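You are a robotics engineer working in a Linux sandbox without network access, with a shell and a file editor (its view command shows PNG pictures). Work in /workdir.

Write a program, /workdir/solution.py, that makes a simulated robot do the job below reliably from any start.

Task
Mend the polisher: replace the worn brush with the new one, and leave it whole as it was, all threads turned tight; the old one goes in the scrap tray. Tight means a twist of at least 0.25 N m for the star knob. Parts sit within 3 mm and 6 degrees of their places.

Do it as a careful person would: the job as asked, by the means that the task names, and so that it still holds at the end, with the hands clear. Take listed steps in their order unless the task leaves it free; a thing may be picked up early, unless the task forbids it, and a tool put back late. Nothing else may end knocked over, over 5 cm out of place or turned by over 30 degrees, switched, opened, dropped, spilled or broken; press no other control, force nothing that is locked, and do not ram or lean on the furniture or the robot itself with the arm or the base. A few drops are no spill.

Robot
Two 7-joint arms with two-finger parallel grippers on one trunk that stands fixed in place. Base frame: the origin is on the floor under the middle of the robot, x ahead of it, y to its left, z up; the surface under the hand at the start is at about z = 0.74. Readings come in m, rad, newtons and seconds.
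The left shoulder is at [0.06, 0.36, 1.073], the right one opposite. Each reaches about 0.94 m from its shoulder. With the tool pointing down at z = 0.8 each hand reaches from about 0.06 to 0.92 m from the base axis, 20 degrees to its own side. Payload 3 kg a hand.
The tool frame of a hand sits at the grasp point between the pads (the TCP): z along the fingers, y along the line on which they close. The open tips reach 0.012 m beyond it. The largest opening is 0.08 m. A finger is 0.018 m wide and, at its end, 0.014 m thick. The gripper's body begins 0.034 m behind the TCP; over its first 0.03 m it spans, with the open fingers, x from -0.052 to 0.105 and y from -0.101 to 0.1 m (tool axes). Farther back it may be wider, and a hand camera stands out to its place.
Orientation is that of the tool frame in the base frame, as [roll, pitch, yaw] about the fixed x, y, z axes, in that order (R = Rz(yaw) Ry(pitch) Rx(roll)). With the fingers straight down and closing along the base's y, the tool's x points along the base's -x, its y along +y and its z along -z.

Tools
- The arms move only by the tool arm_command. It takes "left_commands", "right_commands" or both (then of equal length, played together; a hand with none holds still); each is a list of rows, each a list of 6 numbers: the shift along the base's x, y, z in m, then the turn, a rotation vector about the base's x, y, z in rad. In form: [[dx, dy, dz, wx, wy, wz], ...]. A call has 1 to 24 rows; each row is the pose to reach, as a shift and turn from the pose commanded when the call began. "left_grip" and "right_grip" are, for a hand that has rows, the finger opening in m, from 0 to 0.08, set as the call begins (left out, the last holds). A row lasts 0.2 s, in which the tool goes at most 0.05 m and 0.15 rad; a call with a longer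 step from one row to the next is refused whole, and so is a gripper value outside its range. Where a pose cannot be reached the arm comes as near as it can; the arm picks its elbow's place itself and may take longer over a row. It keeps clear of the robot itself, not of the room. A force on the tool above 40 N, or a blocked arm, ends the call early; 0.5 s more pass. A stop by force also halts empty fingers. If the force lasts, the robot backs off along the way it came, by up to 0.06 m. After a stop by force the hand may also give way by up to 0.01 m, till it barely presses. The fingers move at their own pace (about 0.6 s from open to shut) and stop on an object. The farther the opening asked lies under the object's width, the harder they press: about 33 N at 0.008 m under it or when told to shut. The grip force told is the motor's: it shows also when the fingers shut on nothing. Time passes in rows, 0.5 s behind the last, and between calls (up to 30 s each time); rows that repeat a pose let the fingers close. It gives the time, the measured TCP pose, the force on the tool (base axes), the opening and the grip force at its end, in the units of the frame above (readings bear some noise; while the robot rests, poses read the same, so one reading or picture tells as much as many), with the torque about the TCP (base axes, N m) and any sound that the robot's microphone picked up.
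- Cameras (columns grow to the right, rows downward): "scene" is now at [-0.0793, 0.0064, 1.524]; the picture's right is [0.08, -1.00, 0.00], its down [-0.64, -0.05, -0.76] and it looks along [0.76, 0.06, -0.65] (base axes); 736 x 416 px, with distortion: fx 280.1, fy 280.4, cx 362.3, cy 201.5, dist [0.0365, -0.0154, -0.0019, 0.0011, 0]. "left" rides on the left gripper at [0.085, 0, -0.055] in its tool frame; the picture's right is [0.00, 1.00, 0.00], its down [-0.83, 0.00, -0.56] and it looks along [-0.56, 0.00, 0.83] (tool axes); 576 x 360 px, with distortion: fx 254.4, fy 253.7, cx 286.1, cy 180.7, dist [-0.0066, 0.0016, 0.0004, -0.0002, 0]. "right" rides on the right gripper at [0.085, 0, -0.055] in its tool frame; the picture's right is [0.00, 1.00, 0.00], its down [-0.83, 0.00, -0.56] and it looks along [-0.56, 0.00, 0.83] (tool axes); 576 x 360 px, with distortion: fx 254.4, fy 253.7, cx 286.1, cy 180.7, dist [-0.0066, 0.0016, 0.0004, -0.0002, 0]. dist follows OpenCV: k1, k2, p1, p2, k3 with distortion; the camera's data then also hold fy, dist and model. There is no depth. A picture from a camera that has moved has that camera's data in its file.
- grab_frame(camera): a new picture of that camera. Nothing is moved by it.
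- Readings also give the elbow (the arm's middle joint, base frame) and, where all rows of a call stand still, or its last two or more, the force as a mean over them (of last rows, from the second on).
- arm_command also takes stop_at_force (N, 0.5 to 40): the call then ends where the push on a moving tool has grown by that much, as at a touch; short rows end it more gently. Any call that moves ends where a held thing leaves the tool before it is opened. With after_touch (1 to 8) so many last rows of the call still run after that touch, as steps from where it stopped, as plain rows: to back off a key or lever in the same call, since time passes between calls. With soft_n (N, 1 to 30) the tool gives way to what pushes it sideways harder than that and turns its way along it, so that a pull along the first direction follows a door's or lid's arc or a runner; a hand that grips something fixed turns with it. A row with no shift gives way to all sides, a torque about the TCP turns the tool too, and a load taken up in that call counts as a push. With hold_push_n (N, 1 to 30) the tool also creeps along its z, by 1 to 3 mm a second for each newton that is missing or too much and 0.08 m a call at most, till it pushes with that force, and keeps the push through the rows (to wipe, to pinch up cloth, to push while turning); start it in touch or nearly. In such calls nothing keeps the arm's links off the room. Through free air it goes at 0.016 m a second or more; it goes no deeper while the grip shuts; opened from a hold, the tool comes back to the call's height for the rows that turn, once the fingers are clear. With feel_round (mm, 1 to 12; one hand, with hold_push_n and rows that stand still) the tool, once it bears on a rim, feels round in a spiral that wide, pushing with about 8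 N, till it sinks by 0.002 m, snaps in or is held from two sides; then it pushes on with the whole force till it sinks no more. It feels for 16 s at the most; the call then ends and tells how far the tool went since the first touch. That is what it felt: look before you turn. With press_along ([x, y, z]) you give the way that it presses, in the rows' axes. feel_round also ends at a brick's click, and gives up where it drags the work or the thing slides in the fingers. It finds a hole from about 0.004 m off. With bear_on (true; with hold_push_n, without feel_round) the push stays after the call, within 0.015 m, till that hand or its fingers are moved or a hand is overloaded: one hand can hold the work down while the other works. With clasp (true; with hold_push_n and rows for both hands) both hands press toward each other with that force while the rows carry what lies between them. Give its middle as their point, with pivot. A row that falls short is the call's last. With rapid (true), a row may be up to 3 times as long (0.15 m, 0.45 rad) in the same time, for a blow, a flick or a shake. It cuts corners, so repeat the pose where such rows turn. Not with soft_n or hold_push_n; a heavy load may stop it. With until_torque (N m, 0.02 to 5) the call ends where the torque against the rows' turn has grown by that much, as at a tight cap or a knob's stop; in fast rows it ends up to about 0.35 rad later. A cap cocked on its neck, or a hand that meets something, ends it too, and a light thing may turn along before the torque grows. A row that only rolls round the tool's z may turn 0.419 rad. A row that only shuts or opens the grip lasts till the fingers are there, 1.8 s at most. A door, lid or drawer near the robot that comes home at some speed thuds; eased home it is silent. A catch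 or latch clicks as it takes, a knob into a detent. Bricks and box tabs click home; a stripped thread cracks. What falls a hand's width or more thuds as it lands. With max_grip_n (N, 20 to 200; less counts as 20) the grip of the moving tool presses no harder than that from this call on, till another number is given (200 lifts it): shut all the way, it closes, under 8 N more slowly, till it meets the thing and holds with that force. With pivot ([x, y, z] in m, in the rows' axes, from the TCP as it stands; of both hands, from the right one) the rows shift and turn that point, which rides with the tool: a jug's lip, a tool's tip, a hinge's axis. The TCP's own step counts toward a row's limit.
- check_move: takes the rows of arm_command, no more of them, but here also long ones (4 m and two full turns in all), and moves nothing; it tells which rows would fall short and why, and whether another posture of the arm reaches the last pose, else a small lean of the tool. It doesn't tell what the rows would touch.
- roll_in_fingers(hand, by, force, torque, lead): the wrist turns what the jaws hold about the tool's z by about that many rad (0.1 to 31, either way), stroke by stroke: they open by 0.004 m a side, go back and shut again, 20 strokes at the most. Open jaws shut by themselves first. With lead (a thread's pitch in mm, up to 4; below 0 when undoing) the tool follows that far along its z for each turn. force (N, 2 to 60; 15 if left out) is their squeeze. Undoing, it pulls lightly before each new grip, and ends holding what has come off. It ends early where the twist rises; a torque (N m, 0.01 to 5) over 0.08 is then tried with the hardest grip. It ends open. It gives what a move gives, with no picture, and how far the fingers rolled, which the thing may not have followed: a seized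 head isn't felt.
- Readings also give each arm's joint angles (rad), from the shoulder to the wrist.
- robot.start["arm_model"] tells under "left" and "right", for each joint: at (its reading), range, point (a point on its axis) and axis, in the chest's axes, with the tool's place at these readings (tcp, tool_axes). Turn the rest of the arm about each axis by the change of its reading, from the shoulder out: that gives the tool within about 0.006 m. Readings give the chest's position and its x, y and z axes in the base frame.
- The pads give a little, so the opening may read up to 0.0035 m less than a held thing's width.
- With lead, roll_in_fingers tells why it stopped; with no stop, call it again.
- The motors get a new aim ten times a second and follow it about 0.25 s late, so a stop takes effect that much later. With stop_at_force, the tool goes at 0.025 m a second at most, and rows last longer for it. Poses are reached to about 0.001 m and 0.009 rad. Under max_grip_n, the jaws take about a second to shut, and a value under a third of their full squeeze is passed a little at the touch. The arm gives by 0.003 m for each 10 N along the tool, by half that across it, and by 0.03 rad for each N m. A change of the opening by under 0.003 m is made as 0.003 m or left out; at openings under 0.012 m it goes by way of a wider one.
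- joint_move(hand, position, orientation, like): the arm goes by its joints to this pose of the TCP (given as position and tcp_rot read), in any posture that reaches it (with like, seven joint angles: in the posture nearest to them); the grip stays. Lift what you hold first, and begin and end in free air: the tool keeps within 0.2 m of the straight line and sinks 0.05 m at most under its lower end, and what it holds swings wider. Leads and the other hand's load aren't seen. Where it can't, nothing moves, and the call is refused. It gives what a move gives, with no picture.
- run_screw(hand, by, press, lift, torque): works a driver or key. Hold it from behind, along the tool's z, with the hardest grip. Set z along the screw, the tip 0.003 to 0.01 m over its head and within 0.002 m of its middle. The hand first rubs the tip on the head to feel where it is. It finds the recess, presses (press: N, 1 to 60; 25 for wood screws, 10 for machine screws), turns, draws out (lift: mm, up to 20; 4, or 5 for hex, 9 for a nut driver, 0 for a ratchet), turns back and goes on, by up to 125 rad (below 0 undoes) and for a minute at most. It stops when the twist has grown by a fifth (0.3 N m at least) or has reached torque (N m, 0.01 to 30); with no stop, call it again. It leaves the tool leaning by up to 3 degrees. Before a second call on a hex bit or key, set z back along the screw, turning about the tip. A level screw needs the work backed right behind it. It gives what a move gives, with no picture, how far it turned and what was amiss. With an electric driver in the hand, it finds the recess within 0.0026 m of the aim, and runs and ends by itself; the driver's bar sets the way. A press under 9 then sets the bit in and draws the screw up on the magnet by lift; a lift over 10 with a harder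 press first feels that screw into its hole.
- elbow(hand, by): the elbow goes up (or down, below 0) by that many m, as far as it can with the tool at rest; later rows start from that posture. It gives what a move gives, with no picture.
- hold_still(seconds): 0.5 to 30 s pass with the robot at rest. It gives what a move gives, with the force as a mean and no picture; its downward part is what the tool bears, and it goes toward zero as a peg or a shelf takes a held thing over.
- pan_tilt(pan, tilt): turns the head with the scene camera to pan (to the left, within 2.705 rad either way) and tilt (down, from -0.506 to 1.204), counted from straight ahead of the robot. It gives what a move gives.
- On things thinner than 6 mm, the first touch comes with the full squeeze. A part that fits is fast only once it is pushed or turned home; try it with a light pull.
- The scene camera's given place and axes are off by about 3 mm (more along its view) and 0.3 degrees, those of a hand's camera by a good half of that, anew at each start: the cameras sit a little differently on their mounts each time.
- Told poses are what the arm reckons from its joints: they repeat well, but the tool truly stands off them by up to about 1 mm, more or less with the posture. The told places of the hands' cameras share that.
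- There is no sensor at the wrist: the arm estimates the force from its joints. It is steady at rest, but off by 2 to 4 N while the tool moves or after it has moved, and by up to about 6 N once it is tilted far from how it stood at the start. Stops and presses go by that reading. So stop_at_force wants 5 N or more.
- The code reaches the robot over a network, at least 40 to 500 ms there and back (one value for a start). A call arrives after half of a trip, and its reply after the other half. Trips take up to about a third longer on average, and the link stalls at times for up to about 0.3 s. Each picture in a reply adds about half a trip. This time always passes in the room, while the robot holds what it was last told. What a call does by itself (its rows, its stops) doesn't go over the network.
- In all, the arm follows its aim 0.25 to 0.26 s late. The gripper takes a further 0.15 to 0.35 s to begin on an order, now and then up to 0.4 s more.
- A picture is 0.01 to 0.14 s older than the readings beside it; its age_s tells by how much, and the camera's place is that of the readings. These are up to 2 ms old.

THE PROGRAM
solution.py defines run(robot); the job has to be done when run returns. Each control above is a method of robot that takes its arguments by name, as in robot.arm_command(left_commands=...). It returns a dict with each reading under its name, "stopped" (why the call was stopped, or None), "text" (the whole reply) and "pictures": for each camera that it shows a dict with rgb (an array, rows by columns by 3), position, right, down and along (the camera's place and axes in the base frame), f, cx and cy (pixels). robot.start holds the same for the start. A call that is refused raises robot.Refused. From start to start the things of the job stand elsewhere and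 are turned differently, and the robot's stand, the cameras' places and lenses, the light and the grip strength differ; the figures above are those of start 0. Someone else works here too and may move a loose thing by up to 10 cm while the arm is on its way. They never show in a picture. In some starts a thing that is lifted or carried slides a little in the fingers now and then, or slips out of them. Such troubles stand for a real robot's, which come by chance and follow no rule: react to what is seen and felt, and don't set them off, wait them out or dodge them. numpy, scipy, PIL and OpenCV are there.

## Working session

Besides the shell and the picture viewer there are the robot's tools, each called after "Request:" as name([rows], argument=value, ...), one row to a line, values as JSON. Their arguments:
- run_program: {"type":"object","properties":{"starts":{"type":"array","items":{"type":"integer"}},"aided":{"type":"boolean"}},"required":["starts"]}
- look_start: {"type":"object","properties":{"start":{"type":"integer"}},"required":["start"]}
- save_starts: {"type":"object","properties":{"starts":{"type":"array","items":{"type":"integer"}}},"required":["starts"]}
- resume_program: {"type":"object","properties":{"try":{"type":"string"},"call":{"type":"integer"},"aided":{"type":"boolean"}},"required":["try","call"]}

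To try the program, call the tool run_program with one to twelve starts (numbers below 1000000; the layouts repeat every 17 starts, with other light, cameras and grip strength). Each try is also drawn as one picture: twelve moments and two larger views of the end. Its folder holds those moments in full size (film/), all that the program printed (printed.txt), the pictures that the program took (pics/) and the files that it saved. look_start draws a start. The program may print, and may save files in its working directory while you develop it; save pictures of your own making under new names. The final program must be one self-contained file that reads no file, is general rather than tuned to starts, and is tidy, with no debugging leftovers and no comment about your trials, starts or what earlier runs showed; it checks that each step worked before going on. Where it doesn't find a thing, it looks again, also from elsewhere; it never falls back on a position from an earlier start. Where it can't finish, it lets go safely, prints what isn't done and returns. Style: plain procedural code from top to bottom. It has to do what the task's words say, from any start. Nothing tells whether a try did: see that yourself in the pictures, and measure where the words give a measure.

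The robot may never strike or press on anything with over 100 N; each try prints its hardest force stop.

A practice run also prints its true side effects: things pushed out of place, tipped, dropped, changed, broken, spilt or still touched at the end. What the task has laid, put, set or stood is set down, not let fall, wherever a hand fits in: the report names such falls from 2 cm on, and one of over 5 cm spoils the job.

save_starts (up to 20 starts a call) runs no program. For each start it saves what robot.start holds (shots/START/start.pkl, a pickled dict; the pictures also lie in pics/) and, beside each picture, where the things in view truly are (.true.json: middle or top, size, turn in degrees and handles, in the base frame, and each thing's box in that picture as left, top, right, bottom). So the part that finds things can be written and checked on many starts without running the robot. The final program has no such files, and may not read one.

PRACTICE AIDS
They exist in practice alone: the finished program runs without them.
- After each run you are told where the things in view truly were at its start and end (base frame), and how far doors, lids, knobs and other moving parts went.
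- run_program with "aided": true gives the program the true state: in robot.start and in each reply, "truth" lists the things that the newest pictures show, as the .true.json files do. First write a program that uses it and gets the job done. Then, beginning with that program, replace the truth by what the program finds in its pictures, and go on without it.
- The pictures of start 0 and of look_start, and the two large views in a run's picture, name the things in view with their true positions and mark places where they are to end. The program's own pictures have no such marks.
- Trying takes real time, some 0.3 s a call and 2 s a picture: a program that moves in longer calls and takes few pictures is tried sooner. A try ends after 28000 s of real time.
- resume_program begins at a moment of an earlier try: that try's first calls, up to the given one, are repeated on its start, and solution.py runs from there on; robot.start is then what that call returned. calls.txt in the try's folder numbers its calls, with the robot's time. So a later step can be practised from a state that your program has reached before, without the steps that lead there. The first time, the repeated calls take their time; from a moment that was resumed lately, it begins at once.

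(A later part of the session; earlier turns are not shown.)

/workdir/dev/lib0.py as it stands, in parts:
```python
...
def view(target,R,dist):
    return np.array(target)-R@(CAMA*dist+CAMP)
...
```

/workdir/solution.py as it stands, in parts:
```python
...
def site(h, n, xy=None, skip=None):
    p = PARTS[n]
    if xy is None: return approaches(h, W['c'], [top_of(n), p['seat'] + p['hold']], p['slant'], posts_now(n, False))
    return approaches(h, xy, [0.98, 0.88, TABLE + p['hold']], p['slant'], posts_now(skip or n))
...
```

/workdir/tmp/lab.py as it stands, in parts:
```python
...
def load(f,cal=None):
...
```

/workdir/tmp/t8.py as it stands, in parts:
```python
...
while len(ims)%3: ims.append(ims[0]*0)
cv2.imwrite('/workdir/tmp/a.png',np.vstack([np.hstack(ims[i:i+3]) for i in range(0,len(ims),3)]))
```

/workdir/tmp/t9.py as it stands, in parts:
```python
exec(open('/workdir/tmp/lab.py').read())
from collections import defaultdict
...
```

```bash
cd /workdir && grep -h -i "roll_in" runs/00[2-7]*/calls.txt | head; for r in runs/00[2-5]*; do echo == $r; grep -n -i "roll" $r/solution.py | head -5; grep -i -E "roll|twist|came off" $r/printed.txt | cut -c1-330 | head -8; done; grep -h "tighten" runs/009*/log.txt | cut -c1-420; python3 - <<'EOF'
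import pickle
d=pickle.load(open('/workdir/shots/0/start.pkl','rb')); print(list(d.keys())); print(list(d['pictures']['left'].keys()))
for k in range(17):
    d=pickle.load(open(f'/workdir/shots/{k}/start.pkl','rb')); print(d['left_position'],d['right_position'],d['chest position'],[v for kk,v in d.items() if 'head' in kk])
EOF
```

```text
13 51.3 s roll_in_fingers
15 86.9 s roll_in_fingers
17 122.1 s roll_in_fingers
19 157.4 s roll_in_fingers
4 76.8 s roll_in_fingers
6 143.6 s roll_in_fingers
8 192.9 s roll_in_fingers
4 76.8 s roll_in_fingers
6 143.6 s roll_in_fingers
8 192.9 s roll_in_fingers
== runs/002_start0
5:def ori(head=0,tilt=0,roll=0):
6:    return Rot.from_euler('z',head,degrees=True).as_matrix()@Rot.from_euler('y',-tilt,degrees=True).as_matrix()@R0@Rot.from_euler('z',roll,degrees=True).as_matrix()
== runs/003_start0
5:def ori(head=0,tilt=0,roll=0):
6:    return Rot.from_euler('z',head,degrees=True).as_matrix()@Rot.from_euler('y',-tilt,degrees=True).as_matrix()@R0@Rot.from_euler('z',roll,degrees=True).as_matrix()
63:        r=upd(robot.roll_in_fingers(hand='right',by=-6.28,lead=-1.5)); brief('roll',r,'right'); print(r.keys())
roll t 51.3 [0.7166, -0.0024, 0.9688] [-3.137, 0.003, 0.347] F [-0.6, 1.3, -1.0] M [-0.11, -0.15, 0.03] op 0.0605 0.0 q [0.168, 0.805, 0.503, 1.218, -0.374, 1.211, -2.819] | stop None ['fingers rolled: -6.283', 'strokes: 3']
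dict_keys(['stopped', 'text', 't', 'left_position', 'left_tcp_rot', 'left_force', 'left_mean force', 'left_moment', 'left_opening', 'left_grasp_force', 'left_joint angles', 'left_elbow', 'right_position', 'right_tcp_rot', 'right_force', 'right_mean force', 'right_moment', 'right_opening', 'right_grasp_force', 'right_joint angles
roll t 86.9 [0.7166, -0.0022, 0.9703] [3.136, 0.002, 0.34] F [0.6, 0.7, 0.4] M [-0.03, -0.01, -0.01] op 0.0605 0.1 q [0.155, 0.812, 0.529, 1.213, -0.405, 1.222, -2.798] | stop None ['fingers rolled: -6.283', 'strokes: 3']
dict_keys(['stopped', 'text', 't', 'left_position', 'left_tcp_rot', 'left_force', 'left_mean force', 'left_moment', 'left_opening', 'left_grasp_force', 'left_joint angles', 'left_elbow', 'right_position', 'right_tcp_rot', 'right_force', 'right_mean force', 'right_moment', 'right_opening', 'right_grasp_force', 'right_joint angles
roll t 122.1 [0.7163, -0.0026, 0.9713] [-3.136, -0.004, 0.339] F [-0.5, 1.1, 0.9] M [-0.21, -0.04, 0.05] op 0.0606 0.1 q [0.136, 0.808, 0.55, 1.229, -0.41, 1.21, -2.793] | stop None ['fingers rolled: -6.283', 'strokes: 3']
dict_keys(['stopped', 'text', 't', 'left_position', 'left_tcp_rot', 'left_force', 'left_mean force', 'left_moment', 'left_opening', 'left_grasp_force', 'left_joint angles', 'left_elbow', 'right_position', 'right_tcp_rot', 'right_force', 'right_mean force', 'right_moment', 'right_opening', 'right_grasp_force', 'right_joint angles
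roll t 157.4 [0.7165, -0.0024, 0.9727] [-3.126, -0.003, 0.336] F [-1.5, 0.7, 0.7] M [0.03, -0.19, -0.07] op 0.0606 0.1 q [0.126, 0.81, 0.564, 1.225, -0.41, 1.213, -2.793] | stop None ['fingers rolled: -6.283', 'strokes: 3']
dict_keys(['stopped', 'text', 't', 'left_position', 'left_tcp_rot', 'left_force', 'left_mean force', 'left_moment', 'left_opening', 'left_grasp_force', 'left_joint angles', 'left_elbow', 'right_position', 'right_tcp_rot', 'right_force', 'right_mean force', 'right_moment', 'right_opening', 'right_grasp_force', 'right_joint angles
== runs/004_start0
5:def ori(head=0,tilt=0,roll=0):
6:    return Rot.from_euler('z',head,degrees=True).as_matrix()@Rot.from_euler('y',-tilt,degrees=True).as_matrix()@R0@Rot.from_euler('z',roll,degrees=True).as_matrix()
== runs/005_start0
5:def ori(head=0,tilt=0,roll=0):
6:    return Rot.from_euler('z',head,degrees=True).as_matrix()@Rot.from_euler('y',-tilt,degrees=True).as_matrix()@R0@Rot.from_euler('z',roll,degrees=True).as_matrix()
59:        r=upd(robot.roll_in_fingers(hand='right',by=-31,lead=-1.5)); brief('roll',r,'right')
roll t 76.8 [0.7169, -0.0022, 0.9722] [-3.133, 0.007, 1.052] F [-0.9, -0.5, 0.2] M [0.07, -0.07, -0.02] op 0.0605 0.1 q [0.065, 0.869, 0.695, 1.187, -0.531, 1.274, -3.459] | stop None ['fingers rolled: -16.406', 'strokes: 6']
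roll t 143.6 [0.7167, -0.0024, 0.9753] [-3.141, 0.01, 0.887] F [-1.8, 0.9, -1.6] M [-0.09, -0.22, 0.02] op 0.0604 0.0 q [0.093, 0.846, 0.644, 1.189, -0.494, 1.267, -3.307] | stop None ['fingers rolled: -12.392', 'strokes: 5']
roll t 192.9 [0.7171, -0.0024, 0.9825] [3.136, 0.014, 0.89] F [-0.8, 0.1, 0.5] M [0.02, -0.12, -0.05] op 0.0395 19.7 q [0.101, 0.84, 0.637, 1.176, -0.49, 1.283, -3.314] | stop it has come off its thread and is still held ['fingers rolled: -9.425', 'strokes: 4', 'stopped: it has come off its thread and is still held']
tighten t 368.8 [0.7906, 0.118, 0.9686] F [0.3, 1.0, 1.7] Mz 0.0 op 0.0608 0.0 [0.791, 0.118, 0.961] rel [0, 0, -8] tilt 0 yaw -81.0 ['fingers rolled: 7.732', 'strokes: 5', 'stopped: the twist at the wrist rose to the torque asked for']
tighten t 416.7 [0.6904, 0.1638, 0.9694] F [-2.0, 0.0, -0.2] Mz 0.24 op 0.0584 0.1 [0.69, 0.165, 0.961] rel [0, 1, -8] tilt 0 yaw 77.0 ['fingers rolled: 11.938', 'strokes: 7', 'stopped: the twist at the wrist rose to the torque asked for']
['stopped', 'text', 't', 'left_position', 'left_tcp_rot', 'left_force', 'left_moment', 'left_opening', 'left_grasp_force', 'left_joint angles', 'left_elbow', 'right_position', 'right_tcp_rot', 'right_force', 'right_moment', 'right_opening', 'right_grasp_force', 'right_joint angles', 'right_elbow', 'chest position', 'chest axes', 'head pan, tilt', 'pictures', 'arm_model']
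['position', 'right', 'down', 'along', 'f', 'cx', 'cy', 'fy', 'dist', 'model', 'age_s', 'rgb']
[0.5084, 0.2695, 1.1424] [0.5057, -0.2521, 1.141] [0.0001, 0.0002, 1.0729] [[0.075, 0.702]]
[0.6299, 0.2644, 1.2092] [0.5584, -0.3202, 1.1967] [-0.0, -0.0001, 1.0729] [[-0.044, 0.744]]
[0.6375, 0.224, 1.1462] [0.5559, -0.2417, 1.224] [0.0001, -0.0001, 1.073] [[0.049, 0.789]]
[0.5119, 0.2333, 1.1828] [0.5086, -0.1054, 1.1602] [0.0001, -0.0, 1.0731] [[-0.003, 0.735]]
[0.4903, 0.2505, 1.2149] [0.5256, -0.243, 1.1406] [0.0001, -0.0, 1.0729] [[0.117, 0.7]]
[0.3328, 0.0421, 1.1404] [0.4802, -0.3539, 1.1811] [0.0001, -0.0001, 1.073] [[-0.241, 0.712]]
[0.5493, 0.3769, 1.1463] [0.494, -0.1826, 1.1671] [-0.0001, 0.0001, 1.0731] [[0.112, 0.684]]
[0.6279, 0.2255, 1.1971] [0.6447, -0.2315, 1.1322] [0.0002, 0.0001, 1.0729] [[-0.07, 0.682]]
[0.6002, 0.2078, 1.1891] [0.5927, -0.2695, 1.1571] [0.0001, 0.0, 1.073] [[-0.061, 0.723]]
[0.5496, 0.2692, 1.202] [0.4699, -0.2467, 1.1632] [-0.0001, -0.0, 1.073] [[0.099, 0.754]]
[0.6027, 0.1968, 1.2027] [0.5611, -0.3047, 1.1555] [-0.0001, -0.0, 1.073] [[-0.108, 0.73]]
[0.4748, 0.2349, 1.1386] [0.6375, -0.2068, 1.2] [-0.0001, 0.0001, 1.073] [[0.014, 0.768]]
[0.5073, 0.2355, 1.2173] [0.5868, -0.1676, 1.185] [0.0, -0.0001, 1.073] [[-0.016, 0.717]]
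[0.5231, 0.2959, 1.1461] [0.6678, -0.1539, 1.1332] [-0.0001, -0.0001, 1.0729] [[0.005, 0.771]]
[0.6456, 0.1401, 1.1731] [0.5104, -0.2683, 1.134] [-0.0001, 0.0001, 1.0729] [[-0.045, 0.728]]
[0.5532, 0.0848, 1.2188] [0.5297, -0.4234, 1.205] [-0.0, -0.0002, 1.0728] [[-0.253, 0.688]]
[0.5335, 0.0631, 1.2024] [0.5743, -0.3776, 1.168] [0.0001, -0.0001, 1.073] [[-0.176, 0.716]]
```

```bash
cd /workdir && cut -c1-260 runs/009_start108/log.txt | head -60
```

```text
plan star knob (np.float64(1.3496565755812864), 'left') [ 0.3  0.8  0.1  1.  -0.1  1.3  0. ] [ 0.3  0.2  0.2  2.  -0.1  0.9  0. ]
knob t 7.0 [0.7904, 0.1182, 0.9959] F [-0.2, 0.9, 0.0] Mz 0.07 op 0.0801 0.1 [0.791, 0.119, 0.961] rel [1, 1, -35] tilt 0 yaw -145.0 
knob t 10.3 [0.7907, 0.1195, 0.9972] F [0.2, 0.4, 0.9] Mz 0.08 op 0.0599 0.0 [0.791, 0.119, 0.961] rel [0, -1, -36] tilt 0 yaw -145.0 
grip t 13.2 [0.7913, 0.1188, 0.9678] F [-0.8, -1.7, 1.2] Mz 0.03 op 0.0395 37.1 [0.791, 0.119, 0.961] rel [0, 0, -7] tilt 0 yaw -145.0 
undo 4.6 q [ 0.42  0.85 -0.16  1.05  0.13  1.25  1.38] t 16.1 [0.7899, 0.1179, 0.9685] F [-7.1, 1.2, 1.6] Mz -0.06 op 0.0395 36.7 [0.791, 0.119, 0.962] rel [1, 1, -7] tilt 0 yaw 116.0 
grip t 22.3 [0.7913, 0.1188, 0.9686] F [0.4, 0.7, 0.1] Mz 0.02 op 0.0395 37.4 [0.791, 0.119, 0.962] rel [0, 0, -7] tilt 0 yaw 117.0 
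undo 9.0 q [ 0.42  0.85 -0.17  1.05  0.13  1.25  1.39] t 25.0 [0.7899, 0.1177, 0.9694] F [-5.6, 0.2, -1.9] Mz 0.04 op 0.0392 36.8 [0.791, 0.119, 0.964] rel [1, 1, -5] tilt 0 yaw 15.0 
grip t 31.2 [0.7912, 0.1185, 0.97] F [-0.9, 1.5, 1.5] Mz 0.08 op 0.0398 36.6 [0.791, 0.119, 0.964] rel [0, 1, -6] tilt 0 yaw 15.0 
undo 13.5 q [ 0.42  0.85 -0.17  1.04  0.13  1.25  1.39] t 34.0 [0.7899, 0.1172, 0.9708] F [-8.5, 0.6, 1.3] Mz 0.05 op 0.0398 37.1 [0.791, 0.118, 0.965] rel [1, 1, -6] tilt 0 yaw -88.0 
grip t 40.3 [0.7908, 0.1182, 0.9711] F [-0.2, 0.0, 1.1] Mz -0.1 op 0.0386 37.1 [0.791, 0.118, 0.965] rel [0, 0, -6] tilt 0 yaw -88.0 
undo 18.0 q [ 0.42  0.85 -0.17  1.04  0.13  1.26  1.39] t 43.1 [0.7901, 0.1176, 0.972] F [-4.2, 0.8, 0.7] Mz -0.12 op 0.0386 36.9 [0.791, 0.118, 0.966] rel [1, 0, -6] tilt 0 yaw 169.0 
grip t 49.2 [0.7917, 0.118, 0.9722] F [0.9, -1.4, 1.2] Mz 0.15 op 0.0398 37.2 [0.791, 0.118, 0.966] rel [-1, 0, -6] tilt 0 yaw 169.0 
undo 22.5 q [ 0.42  0.85 -0.17  1.04  0.14  1.26  1.39] t 51.9 [0.79, 0.1169, 0.9731] F [-6.7, -0.3, 1.7] Mz 0.09 op 0.0398 36.6 [0.791, 0.118, 0.967] rel [1, 1, -6] tilt 0 yaw 67.0 
grip t 58.0 [0.7912, 0.118, 0.9736] F [1.4, -2.3, 1.5] Mz 0.28 op 0.0386 36.8 [0.791, 0.118, 0.967] rel [0, 0, -7] tilt 0 yaw 67.0 
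undo 27.0 q [ 0.42  0.85 -0.17  1.04  0.13  1.26  1.39] t 60.8 [0.79, 0.1172, 0.9743] F [-7.2, -0.1, 1.6] Mz 0.06 op 0.0386 36.5 [0.791, 0.118, 0.968] rel [1, 1, -6] tilt 0 yaw -35.0 
grip t 66.8 [0.7915, 0.1178, 0.9744] F [-0.1, -1.6, 1.1] Mz -0.04 op 0.0389 37.1 [0.791, 0.118, 0.968] rel [0, 0, -6] tilt 0 yaw -35.0 
undo 31.5 q [ 0.42  0.85 -0.17  1.03  0.13  1.27  1.39] t 69.6 [0.7899, 0.117, 0.9756] F [-6.3, -1.2, 3.2] Mz 0.0 op 0.0389 37.0 [0.791, 0.118, 0.969] rel [1, 1, -7] tilt 0 yaw -137.0 
grip t 75.6 [0.791, 0.1178, 0.975] F [2.5, -2.9, 0.9] Mz 0.11 op 0.0398 36.9 [0.791, 0.118, 0.969] rel [0, 0, -6] tilt 0 yaw -137.0 
undo 36.0 q [ 0.42  0.85 -0.17  1.03  0.13  1.27  1.39] t 78.3 [0.7901, 0.1176, 0.976] F [-3.2, -0.7, 0.8] Mz -0.06 op 0.0398 37.2 [0.791, 0.118, 0.97] rel [1, 0, -6] tilt 0 yaw 120.0 
pull t 79.7 [0.7901, 0.1176, 0.976] F [0.1, 0.6, 0.4] Mz -0.01 op 0.0398 36.9 [0.791, 0.118, 0.97] rel [1, 0, -6] tilt 0 yaw 120.0 ['stopped in row 4 (left hand): the force on the tool changed by as much as was asked; the c']
grip t 86.3 [0.7901, 0.1183, 0.9762] F [-0.2, 3.6, 1.6] Mz -0.02 op 0.0389 36.5 [0.791, 0.118, 0.97] rel [1, 0, -6] tilt 0 yaw 121.0 
undo 40.5 q [ 0.42  0.85 -0.17  1.03  0.13  1.28  1.38] t 89.2 [0.7901, 0.1182, 0.9767] F [0.8, -0.4, 1.0] Mz -0.03 op 0.0389 36.5 [0.791, 0.118, 0.971] rel [1, 0, -6] tilt 0 yaw 18.0 
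pull t 90.6 [0.7903, 0.1169, 0.9849] F [0.2, 0.4, -0.2] Mz -0.18 op 0.0389 36.6 [0.791, 0.117, 0.979] rel [1, 0, -6] tilt 0 yaw 17.0 
off t 91.5 [0.79, 0.1194, 0.9966] F [-0.1, 1.3, 1.4] Mz -0.01 op 0.0389 36.8 [0.79, 0.119, 0.991] rel [0, 0, -6] tilt 0 yaw 17.0 
carried t 95.0 [0.5797, 0.0904, 0.9793] F [-0.2, -0.4, 1.2] Mz 0.12 op 0.0389 37.0 [0.58, 0.09, 0.974] rel [0, 0, -5] tilt 1 yaw -73.0 
low t 96.9 [0.5801, 0.0896, 0.7686] F [0.5, 1.0, -0.3] Mz -0.02 op 0.0389 36.9 [0.58, 0.09, 0.763] rel [0, 0, -6] tilt 0 yaw -73.0 
touch t 98.9 [0.5803, 0.0897, 0.7575] F [0.1, 0.7, 2.5] Mz 0.29 op 0.0389 36.4 [0.581, 0.09, 0.752] rel [1, 0, -5] tilt 0 yaw -73.0 ['stopped in row 7 (left hand): the force on the tool changed by as much as was asked; the c']
laid t 102.0 [0.5799, 0.0906, 0.98] F [0.3, 0.8, 3.1] Mz -0.11 op 0.0599 0.0 [0.581, 0.09, 0.751] rel [1, -1, -229] tilt 0 yaw -73.0 
plan brass collar (np.float64(1.272459895988513), 'left') [ 0.4  0.8 -0.1  1.   0.1  1.3 -0. ] [ 0.3  0.2 -0.2  2.   0.1  0.9 -0. ]
above t 105.4 [0.7908, 0.1187, 0.9934] F [-0.8, 0.0, 1.5] Mz 0.16 op 0.0599 0.0 [0.791, 0.118, 0.941] rel [0, -1, -52] tilt 0 yaw -144.0 
gripped t 108.0 [0.7909, 0.1183, 0.9478] F [0.8, -1.5, 1.7] Mz 0.07 op 0.0274 36.7 [0.791, 0.118, 0.941] rel [0, 0, -7] tilt 0 yaw -145.0 
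off t 109.8 [0.7912, 0.1199, 0.9936] F [-0.8, 1.2, 0.9] Mz 0.15 op 0.0274 36.9 [0.791, 0.12, 0.987] rel [0, 0, -7] tilt 0 yaw -145.0 
carried t 113.3 [0.6397, 0.2701, 0.9798] F [-0.4, 1.7, 0.4] Mz 0.02 op 0.0274 37.0 [0.64, 0.27, 0.973] rel [0, 0, -7] tilt 1 yaw -135.0 
low t 115.2 [0.6401, 0.2704, 0.7658] F [0.0, -0.7, 0.4] Mz 0.01 op 0.0274 37.2 [0.64, 0.271, 0.759] rel [0, 1, -7] tilt 0 yaw -135.0 
touch t 117.1 [0.64, 0.2696, 0.7556] F [-0.9, 1.1, 1.9] Mz 0.17 op 0.0274 37.0 [0.64, 0.27, 0.749] rel [0, 0, -7] tilt 0 yaw -136.0 ['stopped in row 6 (left hand): the force on the tool changed by as much as was asked; the c']
laid t 120.3 [0.6394, 0.27, 0.9806] F [-0.3, 0.4, 1.8] Mz -0.03 op 0.0594 0.1 [0.64, 0.27, 0.749] rel [1, 0, -232] tilt 0 yaw -136.0 
plan wool buff (np.float64(0.7746927832702626), 'left') [ 0.2  0.6 -0.1  1.4  1.   1.   1.4] [-0.1  0.4 -0.1  1.9  1.   1.1  1. ]
above t 123.4 [0.7914, 0.1188, 1.0202] F [0.2, 0.7, -1.0] Mz 0.13 op 0.0594 0.2 [0.791, 0.118, 0.909] rel [0, -1, -111] tilt 0 yaw -144.0 
gripped t 127.0 [0.7905, 0.1188, 0.9297] F [1.0, 1.2, 0.5] Mz 0.06 op 0.0305 37.1 [0.791, 0.118, 0.909] rel [1, -1, -21] tilt 0 yaw -146.0 
off t 129.4 [0.791, 0.1198, 1.021] F [0.9, -0.9, -1.5] Mz -0.14 op 0.0305 36.9 [0.792, 0.119, 1.0] rel [1, -1, -21] tilt 0 yaw -146.0 
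carried t 131.8 [0.6992, 0.3905, 0.9795] F [1.2, 0.2, 0.1] Mz 0.06 op 0.0305 36.6 [0.7, 0.39, 0.959] rel [1, -1, -21] tilt 0 yaw -140.0 
low t 133.6 [0.7007, 0.3893, 0.7926] F [-0.1, -0.2, 0.2] Mz 0.26 op 0.0305 36.6 [0.701, 0.389, 0.772] rel [0, 0, -21] tilt 0 yaw -140.0 
touch t 135.4 [0.7008, 0.3898, 0.7835] F [1.0, -0.1, -0.5] Mz 0.24 op 0.0305 37.1 [0.701, 0.389, 0.763] rel [0, -1, -20] tilt 0 yaw -140.0 ['stopped in row 6 (left hand): the force on the tool changed by as much as was asked; the c']
laid t 138.4 [0.6992, 0.3904, 0.9807] F [1.2, -1.0, 0.1] Mz -0.04 op 0.0605 0.1 [0.701, 0.389, 0.763] rel [2, -1, -218] tilt 0 yaw -140.0 
plan worn brush (np.float64(1.2629958936892207), 'right') [ 0.4  0.9  0.3  1.1 -1.1  0.7 -1.9] [ 0.1  1.   0.3  1.1 -1.1  0.6 -1.9]
above t 144.8 [0.7903, 0.1192, 1.021] F [1.0, 0.4, 3.1] Mz 0.03 op 0.0801 0.0 [0.791, 0.118, 0.863] rel [1, -1, -158] tilt 0 yaw -145.0 
gripped t 148.8 [0.7919, 0.1184, 0.8832] F [1.3, 1.6, 2.2] Mz -0.19 op 0.0305 37.0 [0.791, 0.118, 0.863] rel [-1, 0, -20] tilt 0 yaw -145.0 
off t 152.0 [0.7907, 0.1199, 1.0205] F [-0.9, 0.2, -1.3] Mz -0.24 op 0.0305 37.6 [0.79, 0.12, 1.001] rel [-1, 0, -20] tilt 0 yaw -144.0 
carried t 154.4 [0.9205, -0.1925, 0.9803] F [-0.3, 1.9, 1.2] Mz -0.2 op 0.0305 37.2 [0.92, -0.193, 0.96] rel [0, -1, -20] tilt 0 yaw -167.0 
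low t 156.2 [0.9202, -0.1918, 0.7964] F [-0.8, 0.9, 2.7] Mz -0.12 op 0.0305 37.7 [0.92, -0.192, 0.776] rel [0, 0, -20] tilt 1 yaw -166.0 
touch t 158.1 [0.9208, -0.1922, 0.7873] F [0.3, 0.5, 2.0] Mz -0.19 op 0.0302 37.1 [0.92, -0.192, 0.767] rel [-1, 0, -20] tilt 0 yaw -166.0 ['stopped in row 6 (right hand): the force on the tool changed by as much as was asked; the ']
laid t 161.1 [0.9198, -0.192, 0.9803] F [-0.7, 2.2, 1.1] Mz -0.27 op 0.0602 0.1 [0.919, -0.192, 0.767] rel [-1, 0, -213] tilt 0 yaw -166.0 
plan new brush (np.float64(0.44725899273444214), 'left') [ 0.2  0.6 -0.1  1.4  1.   1.   1.4] [ 0.1  0.7 -0.1  1.5  1.1  1.   1.3]
high t 169.4 [0.8241, 0.2945, 0.9802] F [-0.2, -1.5, -0.4] Mz 0.18 op 0.0605 0.1 [0.824, 0.294, 0.763] rel [0, -1, -217] tilt 0 yaw -3.0 
near t 171.1 [0.8244, 0.2937, 0.8256] F [0.3, 0.1, -0.1] Mz 0.0 op 0.0605 0.2 [0.824, 0.294, 0.763] rel [0, 0, -63] tilt 0 yaw -3.0 
picked t 174.4 [0.8233, 0.294, 0.7833] F [-0.3, 1.5, 0.0] Mz 0.03 op 0.0311 37.2 [0.824, 0.294, 0.763] rel [1, 0, -20] tilt 0 yaw -3.0 
lifted t 176.3 [0.8242, 0.2941, 0.9804] F [0.0, 0.6, -0.7] Mz 0.0 op 0.0311 36.8 [0.825, 0.294, 0.96] rel [1, 0, -20] tilt 0 yaw -3.0 
brought t 179.8 [0.791, 0.1204, 1.0211] F [0.0, 0.6, 0.0] Mz 0.09 op 0.0311 37.2 [0.792, 0.12, 1.001] rel [1, 0, -20] tilt 0 yaw -16.0 
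aim off 2.5 [-0.002  0.001] t 181.7 [0.7888, 0.1203, 1.0097] F [0.7, -0.4, -0.3] Mz 0.25 op 0.0311 36.5 [0.789, 0.12, 0.99] rel [0, 0, -20] tilt 0 yaw -16.0 
enter depth 12.2 t 183.6 [0.7891, 0.1211, 0.9938] F [1.7, -0.2, -0.6] Mz 0.16 op 0.0308 36.4 [0.79, 0.12, 0.974] rel [1, -1, -20] tilt 5 yaw -14.0 
```

```bash
cd /workdir && cp -r fin tmp/fin_old && cat > fin/a_const.py <<'EOF'
"""Mends the shoe polisher: takes the stack off its spindle, scraps the worn brush, rebuilds it with the new one."""
import itertools

import cv2
import numpy as np
from scipy.spatial.transform import Rotation

TABLE = 0.74
TIP = TABLE + 0.223          # the top of the spindle
HOME = TABLE + 0.21          # the foot of the tight knob
HIGH = TABLE + 0.24          # the height at which the hands travel
LEAD = 0.0015 / (2 * np.pi)  # the thread's travel for each rad
TWIST = 0.45                 # N m, to tighten the knob
WRIST = (-3.1, 1.6)          # the span of the last joint that strokes use
OPEN = 0.06
UP = np.array([0.0, 0.0, 1.0])
SIDE = {"left": 1.0, "right": -1.0}
GRID = np.moveaxis(np.mgrid[0.15:1.249:0.004, -0.95:0.949:0.004], 0, -1)

KNOB, COLLAR, BUFF, WORN, NEW = "star knob", "brass collar", "wool buff", "worn brush", "new brush"
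MOTOR, TRAY, ASIDE = "polisher", "scrap tray", "table"
STEPS = [(KNOB, ASIDE), (COLLAR, ASIDE), (BUFF, ASIDE), (WORN, TRAY),
         (NEW, MOTOR), (BUFF, MOTOR), (COLLAR, MOTOR), (KNOB, MOTOR)]

# A shape is a list of cylinders: radius, bottom and top, counted from the thing's foot.
HUB = [(0.0217, 0.026, 0.0262), (0.016, 0.026, 0.046)]
SHAPE = {
    KNOB: [(0.0105, 0.0, 0.008), (0.0188, 0.008, 0.023)],
    COLLAR: [(0.0138, 0.0, 0.018)],
    BUFF: [(0.0438, 0.004, 0.022), (0.04, 0.0, 0.026)] + HUB,
    WORN: [(0.044, 0.0, 0.026)] + HUB,
    NEW: [(0.0437, 0.0, 0.0255)] + HUB,
    MOTOR: [(0.0193, 0.098, 0.1), (0.005, 0.1, 0.222), (0.0042, 0.222, 0.223)],
}
DOME = [(0.054, 0.015, 0.072), (0.044, 0.072, 0.09)]
BORE = 0.0052

# The least share of a thing's outline that shows its colour.
SHARE = {KNOB: 0.55, COLLAR: 0.1, BUFF: 0.4, WORN: 0.35, NEW: 0.5, TRAY: 0.35, MOTOR: 0.0}

# For each tilt in which a fallen part can lie, the grips that turn it toward upright:
# the hand's spin, its slant to take and to lay, and the grip's shift toward the part's top and its height.
SMALL_FLIP = [(0, -30, 48, 0.0, 0.018), (180, -48, 30, 0.0, 0.018)]
SMALL_RAISE = [(0, -30, 48, 0.004, 0.018), (180, -48, 30, 0.004, 0.018), (0, 0, 0, 0.0, 0.018), (0, 48, 48, 0.0, 0.018)]
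WHEEL_TURNS = {90: [(spin, 0, 40, -0.01, 0.078) for spin in (90, -90)],
               146: [(spin, -40, 40, 0.022, 0.056) for spin in (90, -90)],
               180: [(spin, -40, 40, 0.022, 0.05) for spin in (90, -90)]}

# For each part: its size, its width at the grip, the grip's height and slant, and where it rests on the spindle.
WHEEL = dict(radius=0.044, height=0.046, width=0.03, hold=0.043, slant=48, turns=WHEEL_TURNS)
PARTS = {
    KNOB: dict(radius=0.02, height=0.023, width=0.039, hold=0.0185, slant=0, seat=TIP - 0.0042,
               turns={90: SMALL_RAISE, 180: SMALL_FLIP + SMALL_RAISE[2:]}),
    COLLAR: dict(radius=0.014, height=0.018, width=0.027, hold=0.0155, slant=0, seat=TABLE + 0.192,
                 turns={90: SMALL_RAISE}),
    BUFF: dict(WHEEL, seat=TABLE + 0.146),
    WORN: dict(WHEEL, seat=TABLE + 0.1),
    NEW: dict(WHEEL, seat=TABLE + 0.1),
}

# The hand as balls in the tool frame: x, y, z, radius.
HAND_BALLS = np.array(
    [[0, y, -0.054, 0.021] for y in (-0.085, -0.055, -0.028, 0, 0.028, 0.055, 0.085)]
    + [[0, y, -0.085, 0.028] for y in (-0.08, -0.04, 0, 0.04, 0.08)]
    + [[-0.038, 0, -0.062, 0.025], [0.09, 0, -0.065, 0.022], [0, 0, -0.14, 0.06], [0, 0, -0.2, 0.06],
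       [0, 0, -0.26, 0.055]])
FINGER_BALLS = np.array([[0, y, z, 0.013] for y in (-0.047, -0.023, 0.023, 0.047) for z in (0, -0.022)])

now = {}      # the latest readings
lying = {}    # what is on the table: name -> (x, y)
turned = {}   # how it lies there: name -> (heading, tilt) in degrees
stack = {}    # what sits on the spindle: name -> the height of its foot
held = {}     # hand -> the part's name, and its foot as seen from the TCP in tool axes
lost = set()  # what has to be looked for
mounts = {}   # hand -> how far its camera is off the told place, in tool axes
room = {}     # the table's extent, its free places, and whatever else stands about


class Failed(Exception):
    """A step that did not work."""


def lose(name, why):
    lost.add(name)
    raise Failed(f"the {name} {why}")


def note(reply):
    now.update({key: value for key, value in reply.items() if key != "pictures"})
    return reply


def tool_pose(hand):
    return np.array(now[hand + "_position"]), Rotation.from_euler("xyz", now[hand + "_tcp_rot"]).as_matrix()


def joints(hand):
    return np.array(now[hand + "_joint angles"])


def at(xy, z):
    return np.concatenate([xy[..., :2], np.full(xy.shape[:-1] + (1,), z)], -1)


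def ahead(heading):
    return np.stack([np.cos(np.radians(heading)), np.sin(np.radians(heading))], -1)


def tilted(heading, tilt):
    """The axes of a thing whose top leans by tilt toward heading (degrees)."""
    return Rotation.from_euler("yz", np.stack(np.broadcast_arrays(tilt, heading), -1), degrees=True).as_matrix()


def attitude(heading, slant=0.0, spin=0.0):
    """Fingers leaning by slant toward heading (degrees); without spin the camera is on the heading's side."""
    return tilted(heading, 180 - slant) @ tilted(180 + spin, 0)
EOF
cat > fin/b_vis.py <<'EOF'


# ---------------------------------------------------------------- shapes

def cylinders(shape, foot, axes=np.eye(3), margin=0.0):
    """A round thing as convex clouds of points."""
    ring = ahead(np.arange(0, 360, 12))
    return [foot + np.vstack([at((radius + margin) * ring, z) for z in (low - margin, high + margin)]) @ axes.T
            for radius, low, high in shape]


def stacked():
    """The spindle with what sits on it, as one shape."""
    return SHAPE[MOTOR] + [(radius, foot - TABLE + low, foot - TABLE + high)
                           for name, foot in stack.items() for radius, low, high in SHAPE[name]]


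def body(name, xy, heading=0.0, tilt=0.0, margin=0.0):
    """A thing on the table, with its middle over xy, as convex clouds of points."""
    if name in PARTS:
        axes = tilted(heading, tilt)
        lowest = min(z * axes[2, 2] - radius * abs(axes[2, 0]) for radius, *ends in SHAPE[name] for z in ends)
        return cylinders(SHAPE[name], at(xy - axes[:2, 2] * PARTS[name]["height"] / 2, TABLE - lowest), axes, margin)
    half, top = (0.0725, 0.016) if name == MOTOR else (0.07, 0.03)
    corners = xy + (half + margin) * np.sqrt(2) * ahead(heading + np.arange(45, 360, 90))
    clouds = [np.vstack([at(corners, TABLE), at(corners, TABLE + top + margin)])]
    return clouds + (cylinders(DOME + stacked(), at(xy, TABLE), margin=margin) if name == MOTOR else [])


def bodies(but=None, margin=0.0):
    """All that is known to be on the table, but one thing; the worn brush and the tray may share a place."""
    return [cloud for name, xy in lying.items() if name != but and {name, but} != {WORN, TRAY}
            for cloud in body(name, xy, *turned[name], margin)]


# ---------------------------------------------------------------- pictures

def project(pic, points):
    local = (np.asarray(points) - pic["position"]) @ np.array([pic["right"], pic["down"], pic["along"]]).T
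    k1, k2, p1, p2, k3 = pic.get("dist", np.zeros(5))
    x, y = np.moveaxis(np.clip(local[..., :2] / np.maximum(local[..., 2:], 1e-3), -8, 8), -1, 0)
    r2 = np.minimum(x * x + y * y, 2.5)
    gain = 1 + r2 * (k1 + r2 * (k2 + r2 * k3))
    u = x * gain + 2 * p1 * x * y + p2 * (r2 + 2 * x * x)
    v = y * gain + p1 * (r2 + 2 * y * y) + 2 * p2 * x * y
    return np.stack([pic["f"] * u + pic["cx"], pic.get("fy", pic["f"]) * v + pic["cy"]], -1)


def sample(image, pixels, outside=0.0):
    rows = np.asarray(pixels, np.float32).reshape(-1, pixels.shape[-2], 2)
    values = cv2.remap(np.asarray(image, np.float32), rows, None, cv2.INTER_LINEAR, borderValue=(outside,) * 4)
    return values.reshape(pixels.shape[:-1] + image.shape[2:])


def silhouette(pic, clouds):
    mask = np.zeros(pic["rgb"].shape[:2], np.uint8)
    for cloud in clouds:
        if ((cloud - pic["position"]) @ pic["along"]).max() > 0.02:
            cv2.fillConvexPoly(mask, cv2.convexHull(np.int32(np.round(project(pic, cloud) * 8))), 1, shift=3)
    return mask


def tints(rgb):
    """Log redness, blueness and brightness of each pixel, counted from those of the green table."""
    logs = np.log(cv2.GaussianBlur(rgb.astype(np.float32), (0, 0), 0.7) + 6)
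    values = np.dstack([logs[..., 0] - logs[..., 1], logs[..., 2] - logs[..., 1], logs[..., 1]])
    green = (values[..., 0] < -0.1) & (values[..., 0] + values[..., 1] < -0.35) & (values[..., 2] > 3.6)
    if green.sum() < 500:
        raise Failed("the table is not in view")
    return np.moveaxis(values - np.median(values[green], axis=0), -1, 0)


def prepared(pic, camera):
    """The picture with its tints, its camera's true place, and the masks of the fingers and of what they hold."""
    pic = dict(pic, tints=tints(pic["rgb"]))
    red, blue, _ = pic["tints"]
    pic["solid"] = np.clip(np.maximum((red - 0.11) / 0.04, (np.hypot(red, blue) - 0.18) / 0.06), -1, 1)
    fingers, load = [], []
    if camera in SIDE:
        tcp, axes = tool_pose(camera)
        pic["position"] = pic["position"] + axes @ mounts.get(camera, np.zeros(3))
        gap = now[camera + "_opening"] / 2
        section = [(-0.001, 0.012), (0.016, 0.012), (0.002, -0.03), (0.034, -0.03)]
        fingers = [tcp + np.array([[x, side * (gap + y), z] for x in (-0.011, 0.011) for y, z in section]) @ axes.T
                   for side in (-1, 1)]
        if camera in held:
            name, foot = held[camera]
            load = cylinders(SHAPE[name], tcp + axes @ foot, margin=0.005)
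    pic["fingers"], pic["blind"] = silhouette(pic, fingers), silhouette(pic, fingers + load)
    return pic


def look(robot, camera):
    return prepared(note(robot.grab_frame(camera=camera))["pictures"][camera], camera)


def coloured(pic, name):
    """The pixels that have the colour of this thing."""
    red, blue, light = pic["tints"]
    if name == MOTOR:
        return (red > 0.7) & (blue > 0.0)
    if name == NEW:
        return (red > 0.33) & (blue < 0.02) & (blue > -0.45)
    if name in (COLLAR, TRAY):
        return blue < -0.32
    return (red > 0.11) & (red < 0.45) & (blue > -0.05) & (light > -0.15 if name == BUFF else light < 0.05)


def shows(pic, name, clouds):
    """Whether the picture has this thing's colour within the outline of the clouds."""
    colour = coloured(pic, name)[silhouette(pic, clouds) > pic["blind"]]
    return colour.size > 20 and colour.mean() >= SHARE[name]


def on_spindle(pic, name):
    return shows(pic, name, cylinders(SHAPE[name], at(lying[MOTOR], stack[name])))


def evidence(pic, name):
    """1 where the picture shows something that may be this thing, -1 on bare ground, 0 where it cannot tell."""
    red, blue, light = pic["tints"]
    hidden = pic["blind"] | silhouette(pic, bodies(name, 0.004))
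    if name not in (BUFF, COLLAR, WORN):
        hidden |= (red < 0.45) & (blue > -0.05) & (light > 0.1)
    solid = np.where(coloured(pic, TRAY), -1, pic["solid"]) if name == WORN else pic["solid"]
    return np.where((hidden > 0) & (solid > 0), 0, solid).astype(np.float32)


def spots(pic, name):
    """The likeliest places on the table for a thing of this colour and size, the best first."""
    size = PARTS.get(name) or (dict(radius=0.05, height=0.12) if name == MOTOR else dict(radius=0.07, height=0.02))
    radius, pixels, solid = size["radius"], project(pic, at(GRID, TABLE + size["height"] / 2)), evidence(pic, name)
    away = np.hypot(*np.mgrid[-40:41, -40:41]) * 0.004
    disc, ring = away < 0.85 * radius, abs(away - 1.45 * radius - 0.008) < 0.15 * radius + 0.003
    inside = cv2.filter2D(sample(coloured(pic, name) & (solid > 0), pixels), -1, disc / disc.sum())
    around = cv2.filter2D(sample(np.where(solid == 0, 0.5, solid < 0), pixels), -1, ring / ring.sum())
    score = inside * (np.sqrt(np.abs(around)) if name == MOTOR else np.clip(2 * around - 0.6, 0, 1))
    score *= room.get("board", 1)
    found = []
    while len(found) < 3 and score.max() > 0.1:
        found.append(GRID.reshape(-1, 2)[cv2.GaussianBlur(score, (0, 0), 1.5).argmax()])
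        score[np.linalg.norm(GRID - found[-1], axis=2) < 2 * radius] = 0
    return found


def fit_outline(pics, name, xy, tilts=None):
    """The place and the (heading, tilt) at which the thing's outline suits the pictures best, and how well (to 1)."""
    maps = [evidence(pic, name) for pic in pics]
    size = PARTS[name]["radius"] if name in PARTS else 0.07

    def covered(pose, tilt, margin=0.0):
        clouds = body(name, pose[:2], pose[2], tilt, margin)
        return [silhouette(pic, clouds) for pic in pics]

    def score(pose, tilt):
        return sum(cv2.sumElems(cv2.copyTo(solid, mask))[0] for solid, mask in zip(maps, covered(pose, tilt)))

    def climb(pose, tilt, scales):
        best = score(pose, tilt)
        turning = name not in PARTS or 0 < tilt < 180
        for scale in scales:
            steps = scale * np.diag([size, size, 80])[:2 + turning]
            for step in itertools.chain(*[steps, -steps] * 2):
                while (trial := score(pose + step, tilt)) > best:
                    best, pose = trial, pose + step
        return best, tilt, pose

    fits = []
    for tilt in tilts or [0, *PARTS.get(name, {}).get("turns", ())]:
        headings = range(0, 360, 45) if 0 < tilt < 180 else (0,) if name in PARTS else (0, 30, 60)
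        rough = max((climb(np.r_[xy, heading], tilt, (0.3, 0.12)) for heading in headings), key=lambda fit: fit[0])
        fits.append(climb(rough[2], tilt, (0.06, 0.03, 0.015)))
        xy = fits[0][2][:2]
    _, tilt, pose = max(fits, key=lambda fit: fit[0] * (0.97 if fit[1] else 1))
    inner = outer = area = 0
    for solid, mask, wide in zip(maps, covered(pose, tilt), covered(pose, tilt, 0.3 * size)):
        inner += (solid[mask > 0] > 0).sum()
        outer += (solid[wide > mask] > 0).sum()
        area += (solid[mask > 0] != 0).sum()
    return pose[:2], (pose[2], tilt), (inner - (name in PARTS) * outer) / max(area, 20)


def find(pic, name):
    """Looks for a thing where it last was, then all over the picture, and notes where and how it lies."""
    for start in ([lying[name]] if name in lying else []) + spots(pic, name):
        xy, pose, quality = fit_outline([pic], name, start)
        if quality > (0.45 if name in PARTS else 0.75) and shows(pic, name, body(name, xy, *pose)):
            lying[name], turned[name] = xy, pose
            return True
    return False


def bore_up(pic, xy):
    """Whether the knob that stands at xy shows its dark bore."""
    top = cylinders([(0.008, 0, 0)], at(xy, TABLE + PARTS[KNOB]["height"]))
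    darkest, middling = np.percentile(pic["tints"][2][silhouette(pic, top) > 0], [5, 50])
    return darkest < middling - 0.5


def rims(shape, eye, bore):
    """The points on an upright shape's edges that can be seen from eye."""
    circles = [(radius, z) for radius, *ends in shape for z in ends] + [(BORE, shape[-1][2])] * bore
    points = np.vstack([at(radius * ahead(np.arange(0, 360, 5)), z) for radius, z in circles])
    for radius, low, high in shape:
        rays = eye - points
        enter, leave = np.clip((np.array([[low + 1e-4], [high - 1e-4]]) - points[:, 2]) / rays[:, 2], 0, 1)
        share = np.clip(-(points * rays)[:, :2].sum(1) / (rays[:, :2] ** 2).sum(1), enter, leave)
        nearest = np.linalg.norm((points + share[:, None] * rays)[:, :2], axis=1)
        points = points[(leave <= enter) | (nearest > radius - 1e-4)]
    return points


def fit_rims(pic, shape, foot, spans, blind, bore=False):
    """Where the foot of an upright shape is, by the picture's edges; spans are the shifts to be searched."""
    points = rims(shape, pic["position"] - foot, bore)
    points = points[sample(cv2.dilate(blind, np.ones((7, 7))), project(pic, foot + points), 1) < 0.5]
    if len(points) < 30:
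        raise Failed("too little can be seen to measure by")
    tangents = project(pic, foot + points + 0.01 * np.cross(UP, points)) - project(pic, foot + points)
    angle = 2 * np.arctan2(tangents[:, 0], -tangents[:, 1])
    for scale, blur, count in ((1, 1.5, 15), (0.25, 0.9, 7), (0.08, 0.9, 7)):
        image = cv2.GaussianBlur(pic["rgb"].astype(np.float32), (0, 0), blur)
        gx, gy = np.gradient(image, axis=1), np.gradient(image, axis=0)
        field = np.dstack([(gx * gx - gy * gy).sum(2), 2 * (gx * gy).sum(2)])
        shifts = np.array(list(itertools.product(np.linspace(-scale, scale, count), repeat=len(spans)))) @ spans
        values = sample(field, project(pic, foot + shifts[:, None] + points))
        across = values[..., 0] * np.cos(angle) + values[..., 1] * np.sin(angle)
        foot = foot + shifts[(np.maximum(across, 0) ** 0.25).sum(1).argmax()]
    return foot


def map_room(pic):
    """Notes the table's extent and its free places, and posts for whatever else stands on it or round it."""
    bare = cv2.morphologyEx(np.uint8(pic["solid"] < 0), cv2.MORPH_OPEN, np.ones((3, 3)))
    _, labels, stats, _ = cv2.connectedComponentsWithStats(bare)
    bare = np.uint8(labels == 1 + stats[1:, cv2.CC_STAT_AREA].argmax())
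    board = cv2.fillConvexPoly(np.zeros_like(bare), cv2.convexHull(cv2.findNonZero(bare)), 1)
    bare |= silhouette(pic, bodies(margin=0.022))
    others = cv2.morphologyEx(np.uint8(board > bare), cv2.MORPH_OPEN, np.ones((5, 5)))
    for contour in cv2.findContours(others, cv2.RETR_EXTERNAL, cv2.CHAIN_APPROX_SIMPLE)[0]:
        cv2.fillConvexPoly(bare, cv2.convexHull(contour), 0)
    cells = GRID[2::5, 2::5]
    hidden = [sample(bare, project(pic, at(cells, TABLE + z))) < 0.5 for z in np.arange(0, 0.31, 0.03)]
    height = np.uint8(np.cumprod(hidden, 0).sum(0))
    edge = (height > cv2.erode(height, np.ones((3, 3)))) & (cells[..., 0] > 0.5)
    clear = np.uint8(height == 0)
    room["posts"] = np.c_[cells[edge], np.full(edge.sum(), 0.012), TABLE + 0.03 * height[edge]]
    room["free"] = cells[0.02 * cv2.distanceTransform(np.pad(clear, 1), cv2.DIST_L2, 5)[1:-1, 1:-1] > 0.14]
    room["board"] = np.kron(cv2.dilate(clear, np.ones((3, 3))), np.ones((5, 5)))
    if not len(room["free"]):
        raise Failed("there is no free place on the table")
EOF
cat > fin/c_arm.py <<'EOF'


# ---------------------------------------------------------------- planning

def arm_frames(hand, q):
    """For each posture: the TCP, the tool's axes, and a point on each joint's axis with that axis."""
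    model = now["arm_model"][hand]
    turn = np.tile(np.array(now["chest axes"]).T, (len(q), 1, 1))
    shift = np.tile(now["chest position"], (len(q), 1))
    points, axes = [], []
    for i, (point, axis) in enumerate(zip(np.array(model["point"]), np.array(model["axis"]))):
        points.append(turn @ point + shift)
        axes.append(turn @ axis)
        step = Rotation.from_rotvec(np.outer(q[:, i] - model["at"][i], axis / np.linalg.norm(axis))).as_matrix()
        turn = turn @ step
        shift = points[-1] - turn @ point
    return (turn @ np.array(model["tcp"]) + shift, turn @ np.array(model["tool_axes"]).T,
            np.stack(points, 1), np.stack(axes, 1))


def shoulder(hand):
    return arm_frames(hand, joints(hand)[None])[2][0, 0, :2]


def nearest_hand(xy):
    return min(SIDE, key=lambda hand: np.linalg.norm(xy - shoulder(hand)))


def solve_joints(hand, position, turn, q, rounds=40):
    """Postures near those in q that reach the pose, and by how much each misses it."""
    low, high = np.array(now["arm_model"][hand]["range"]).T
    low[3] = 0.48
    for _ in range(rounds):
        tcp, tool, points, axes = arm_frames(hand, q)
        miss = np.hstack([position - tcp, 0.3 * Rotation.from_matrix(turn @ tool.transpose(0, 2, 1)).as_rotvec()])
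        jac = np.concatenate([np.cross(axes, tcp[:, None] - points), 0.3 * axes], 2)
        step = (jac @ np.linalg.solve(jac.transpose(0, 2, 1) @ jac + 2e-4 * np.eye(6), miss[..., None]))[..., 0]
        step /= np.maximum(1, np.abs(step).max(1, keepdims=True) / 0.3)
        q = np.clip(q + step, low + 0.02, high - 0.02)
    return q, np.linalg.norm(miss, axis=1)


def posts(clouds):
    """Upright posts round the clouds: x, y, radius, top."""
    middles = [cloud[:, :2].mean(0) for cloud in clouds]
    return np.reshape([[*middle, np.linalg.norm(cloud[:, :2] - middle, axis=1).max(), cloud[:, 2].max()]
                       for middle, cloud in zip(middles, clouds)], (-1, 4))


def clearance(hand, q, but=None, reach=None):
    """For each posture, the least gap between the arm and all things but one.

    With reach, the fingers count too, and a ball of that radius between them."""
    things = np.vstack([posts(bodies(but)), *room.get("posts", ())])
    tcp, turn, points, _ = arm_frames(hand, q)
    shape = HAND_BALLS if reach is None else np.vstack([HAND_BALLS, FINGER_BALLS, [0, 0, 0, reach]])
    forearm = [points[:, 4] + share * (points[:, 3] - points[:, 4]) for share in (0, 0.25, 0.5, 0.75, 1)]
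    balls = np.concatenate([tcp[:, None] + shape[:, :3] @ turn.transpose(0, 2, 1), np.stack(forearm, 1)], 1)
    radii = np.r_[shape[:, 3], 0.1, 0.1, 0.08, 0.07, 0.08]
    aside = np.linalg.norm(balls[:, :, None, :2] - things[:, :2], axis=3) - things[:, 2]
    above = balls[:, :, None, 2] - things[:, 3]
    return (np.hypot(np.maximum(aside, 0), np.maximum(above, 0)) - radii[:, None]).min((1, 2), initial=1.0)


def strain(hand, q):
    """How awkward each posture is: near a joint's end, stretched, with a straight wrist or a swung elbow."""
    low, high = np.array(now["arm_model"][hand]["range"]).T
    margin = np.minimum(q - low, high - q)
    inward = 0.24 - SIDE[hand] * arm_frames(hand, q)[2][:, 3, 1]
    return (30 * (np.maximum(0.4 - margin, 0) ** 2).sum(1) + 8 * np.maximum(0.95 - q[:, 3], 0) ** 2
            + 2.5 * np.maximum(0.5 - q[:, 5], 0) + 0.5 * q[:, 2] ** 2 + 6 * np.maximum(inward, 0))


def ways(hand, xy, stops, but, spin=0, headings=range(0, 360, 15)):
    """The ways in which a hand can pass the stops at a site: their costs, headings and first postures.

    A stop is: how far back from xy, the height, the slant. The hand keeps clear of all things but one."""
    outward = xy - shoulder(hand)
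    bearing = -SIDE[hand] * np.arctan2(outward[1], outward[0])
    seeds = [[bearing - q3, 0.7, q3, 1.7, q5, 0.7, q7]
             for q3, q5, q7 in itertools.product((-0.4, 0, 0.4), (-1.5, 0, 1.5), (-2.9, -1.0, 1.0))]
    heading, q = np.repeat(headings, len(seeds)), np.tile(seeds, (len(headings), 1))
    cost, first = np.zeros(len(q)), None
    for back, z, slant in stops:
        q, miss = solve_joints(hand, at(xy - back * ahead(heading), z), attitude(heading, slant, spin), q,
                               40 if first is None else 15)
        first = q if first is None else first
        gap = clearance(hand, q, but)
        cost = np.maximum(cost, strain(hand, q) + 100 * np.maximum(0.03 - gap, 0))
        cost, heading, first, q = (values[(miss < 0.002) & (gap > 0.002)] for values in (cost, heading, first, q))
        if not len(q):
            break
    return cost, heading, first


def plan(hands, site, then=None):
    """The best hand, heading, tool pose and posture to begin with at a site, with the next site in mind."""
    least, best = np.inf, None
    for hand in hands:
        cost, heading, q = ways(hand, **site)
        cost = cost + (0.8 if hand in held else 0.15) * np.linalg.norm(q - joints(hand), axis=1)
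        if then:
            later, _, q_later = ways(hand, **then)
            cost += (later + 0.8 * np.linalg.norm(q[:, None] - q_later, axis=2)).min(1, initial=np.inf)
        if cost.min(initial=np.inf) < least:
            least, i = cost.min(), cost.argmin()
            back, z, slant = site["stops"][0]
            best = dict(hand=hand, heading=heading[i], q=q[i], position=at(site["xy"] - back * ahead(heading[i]), z),
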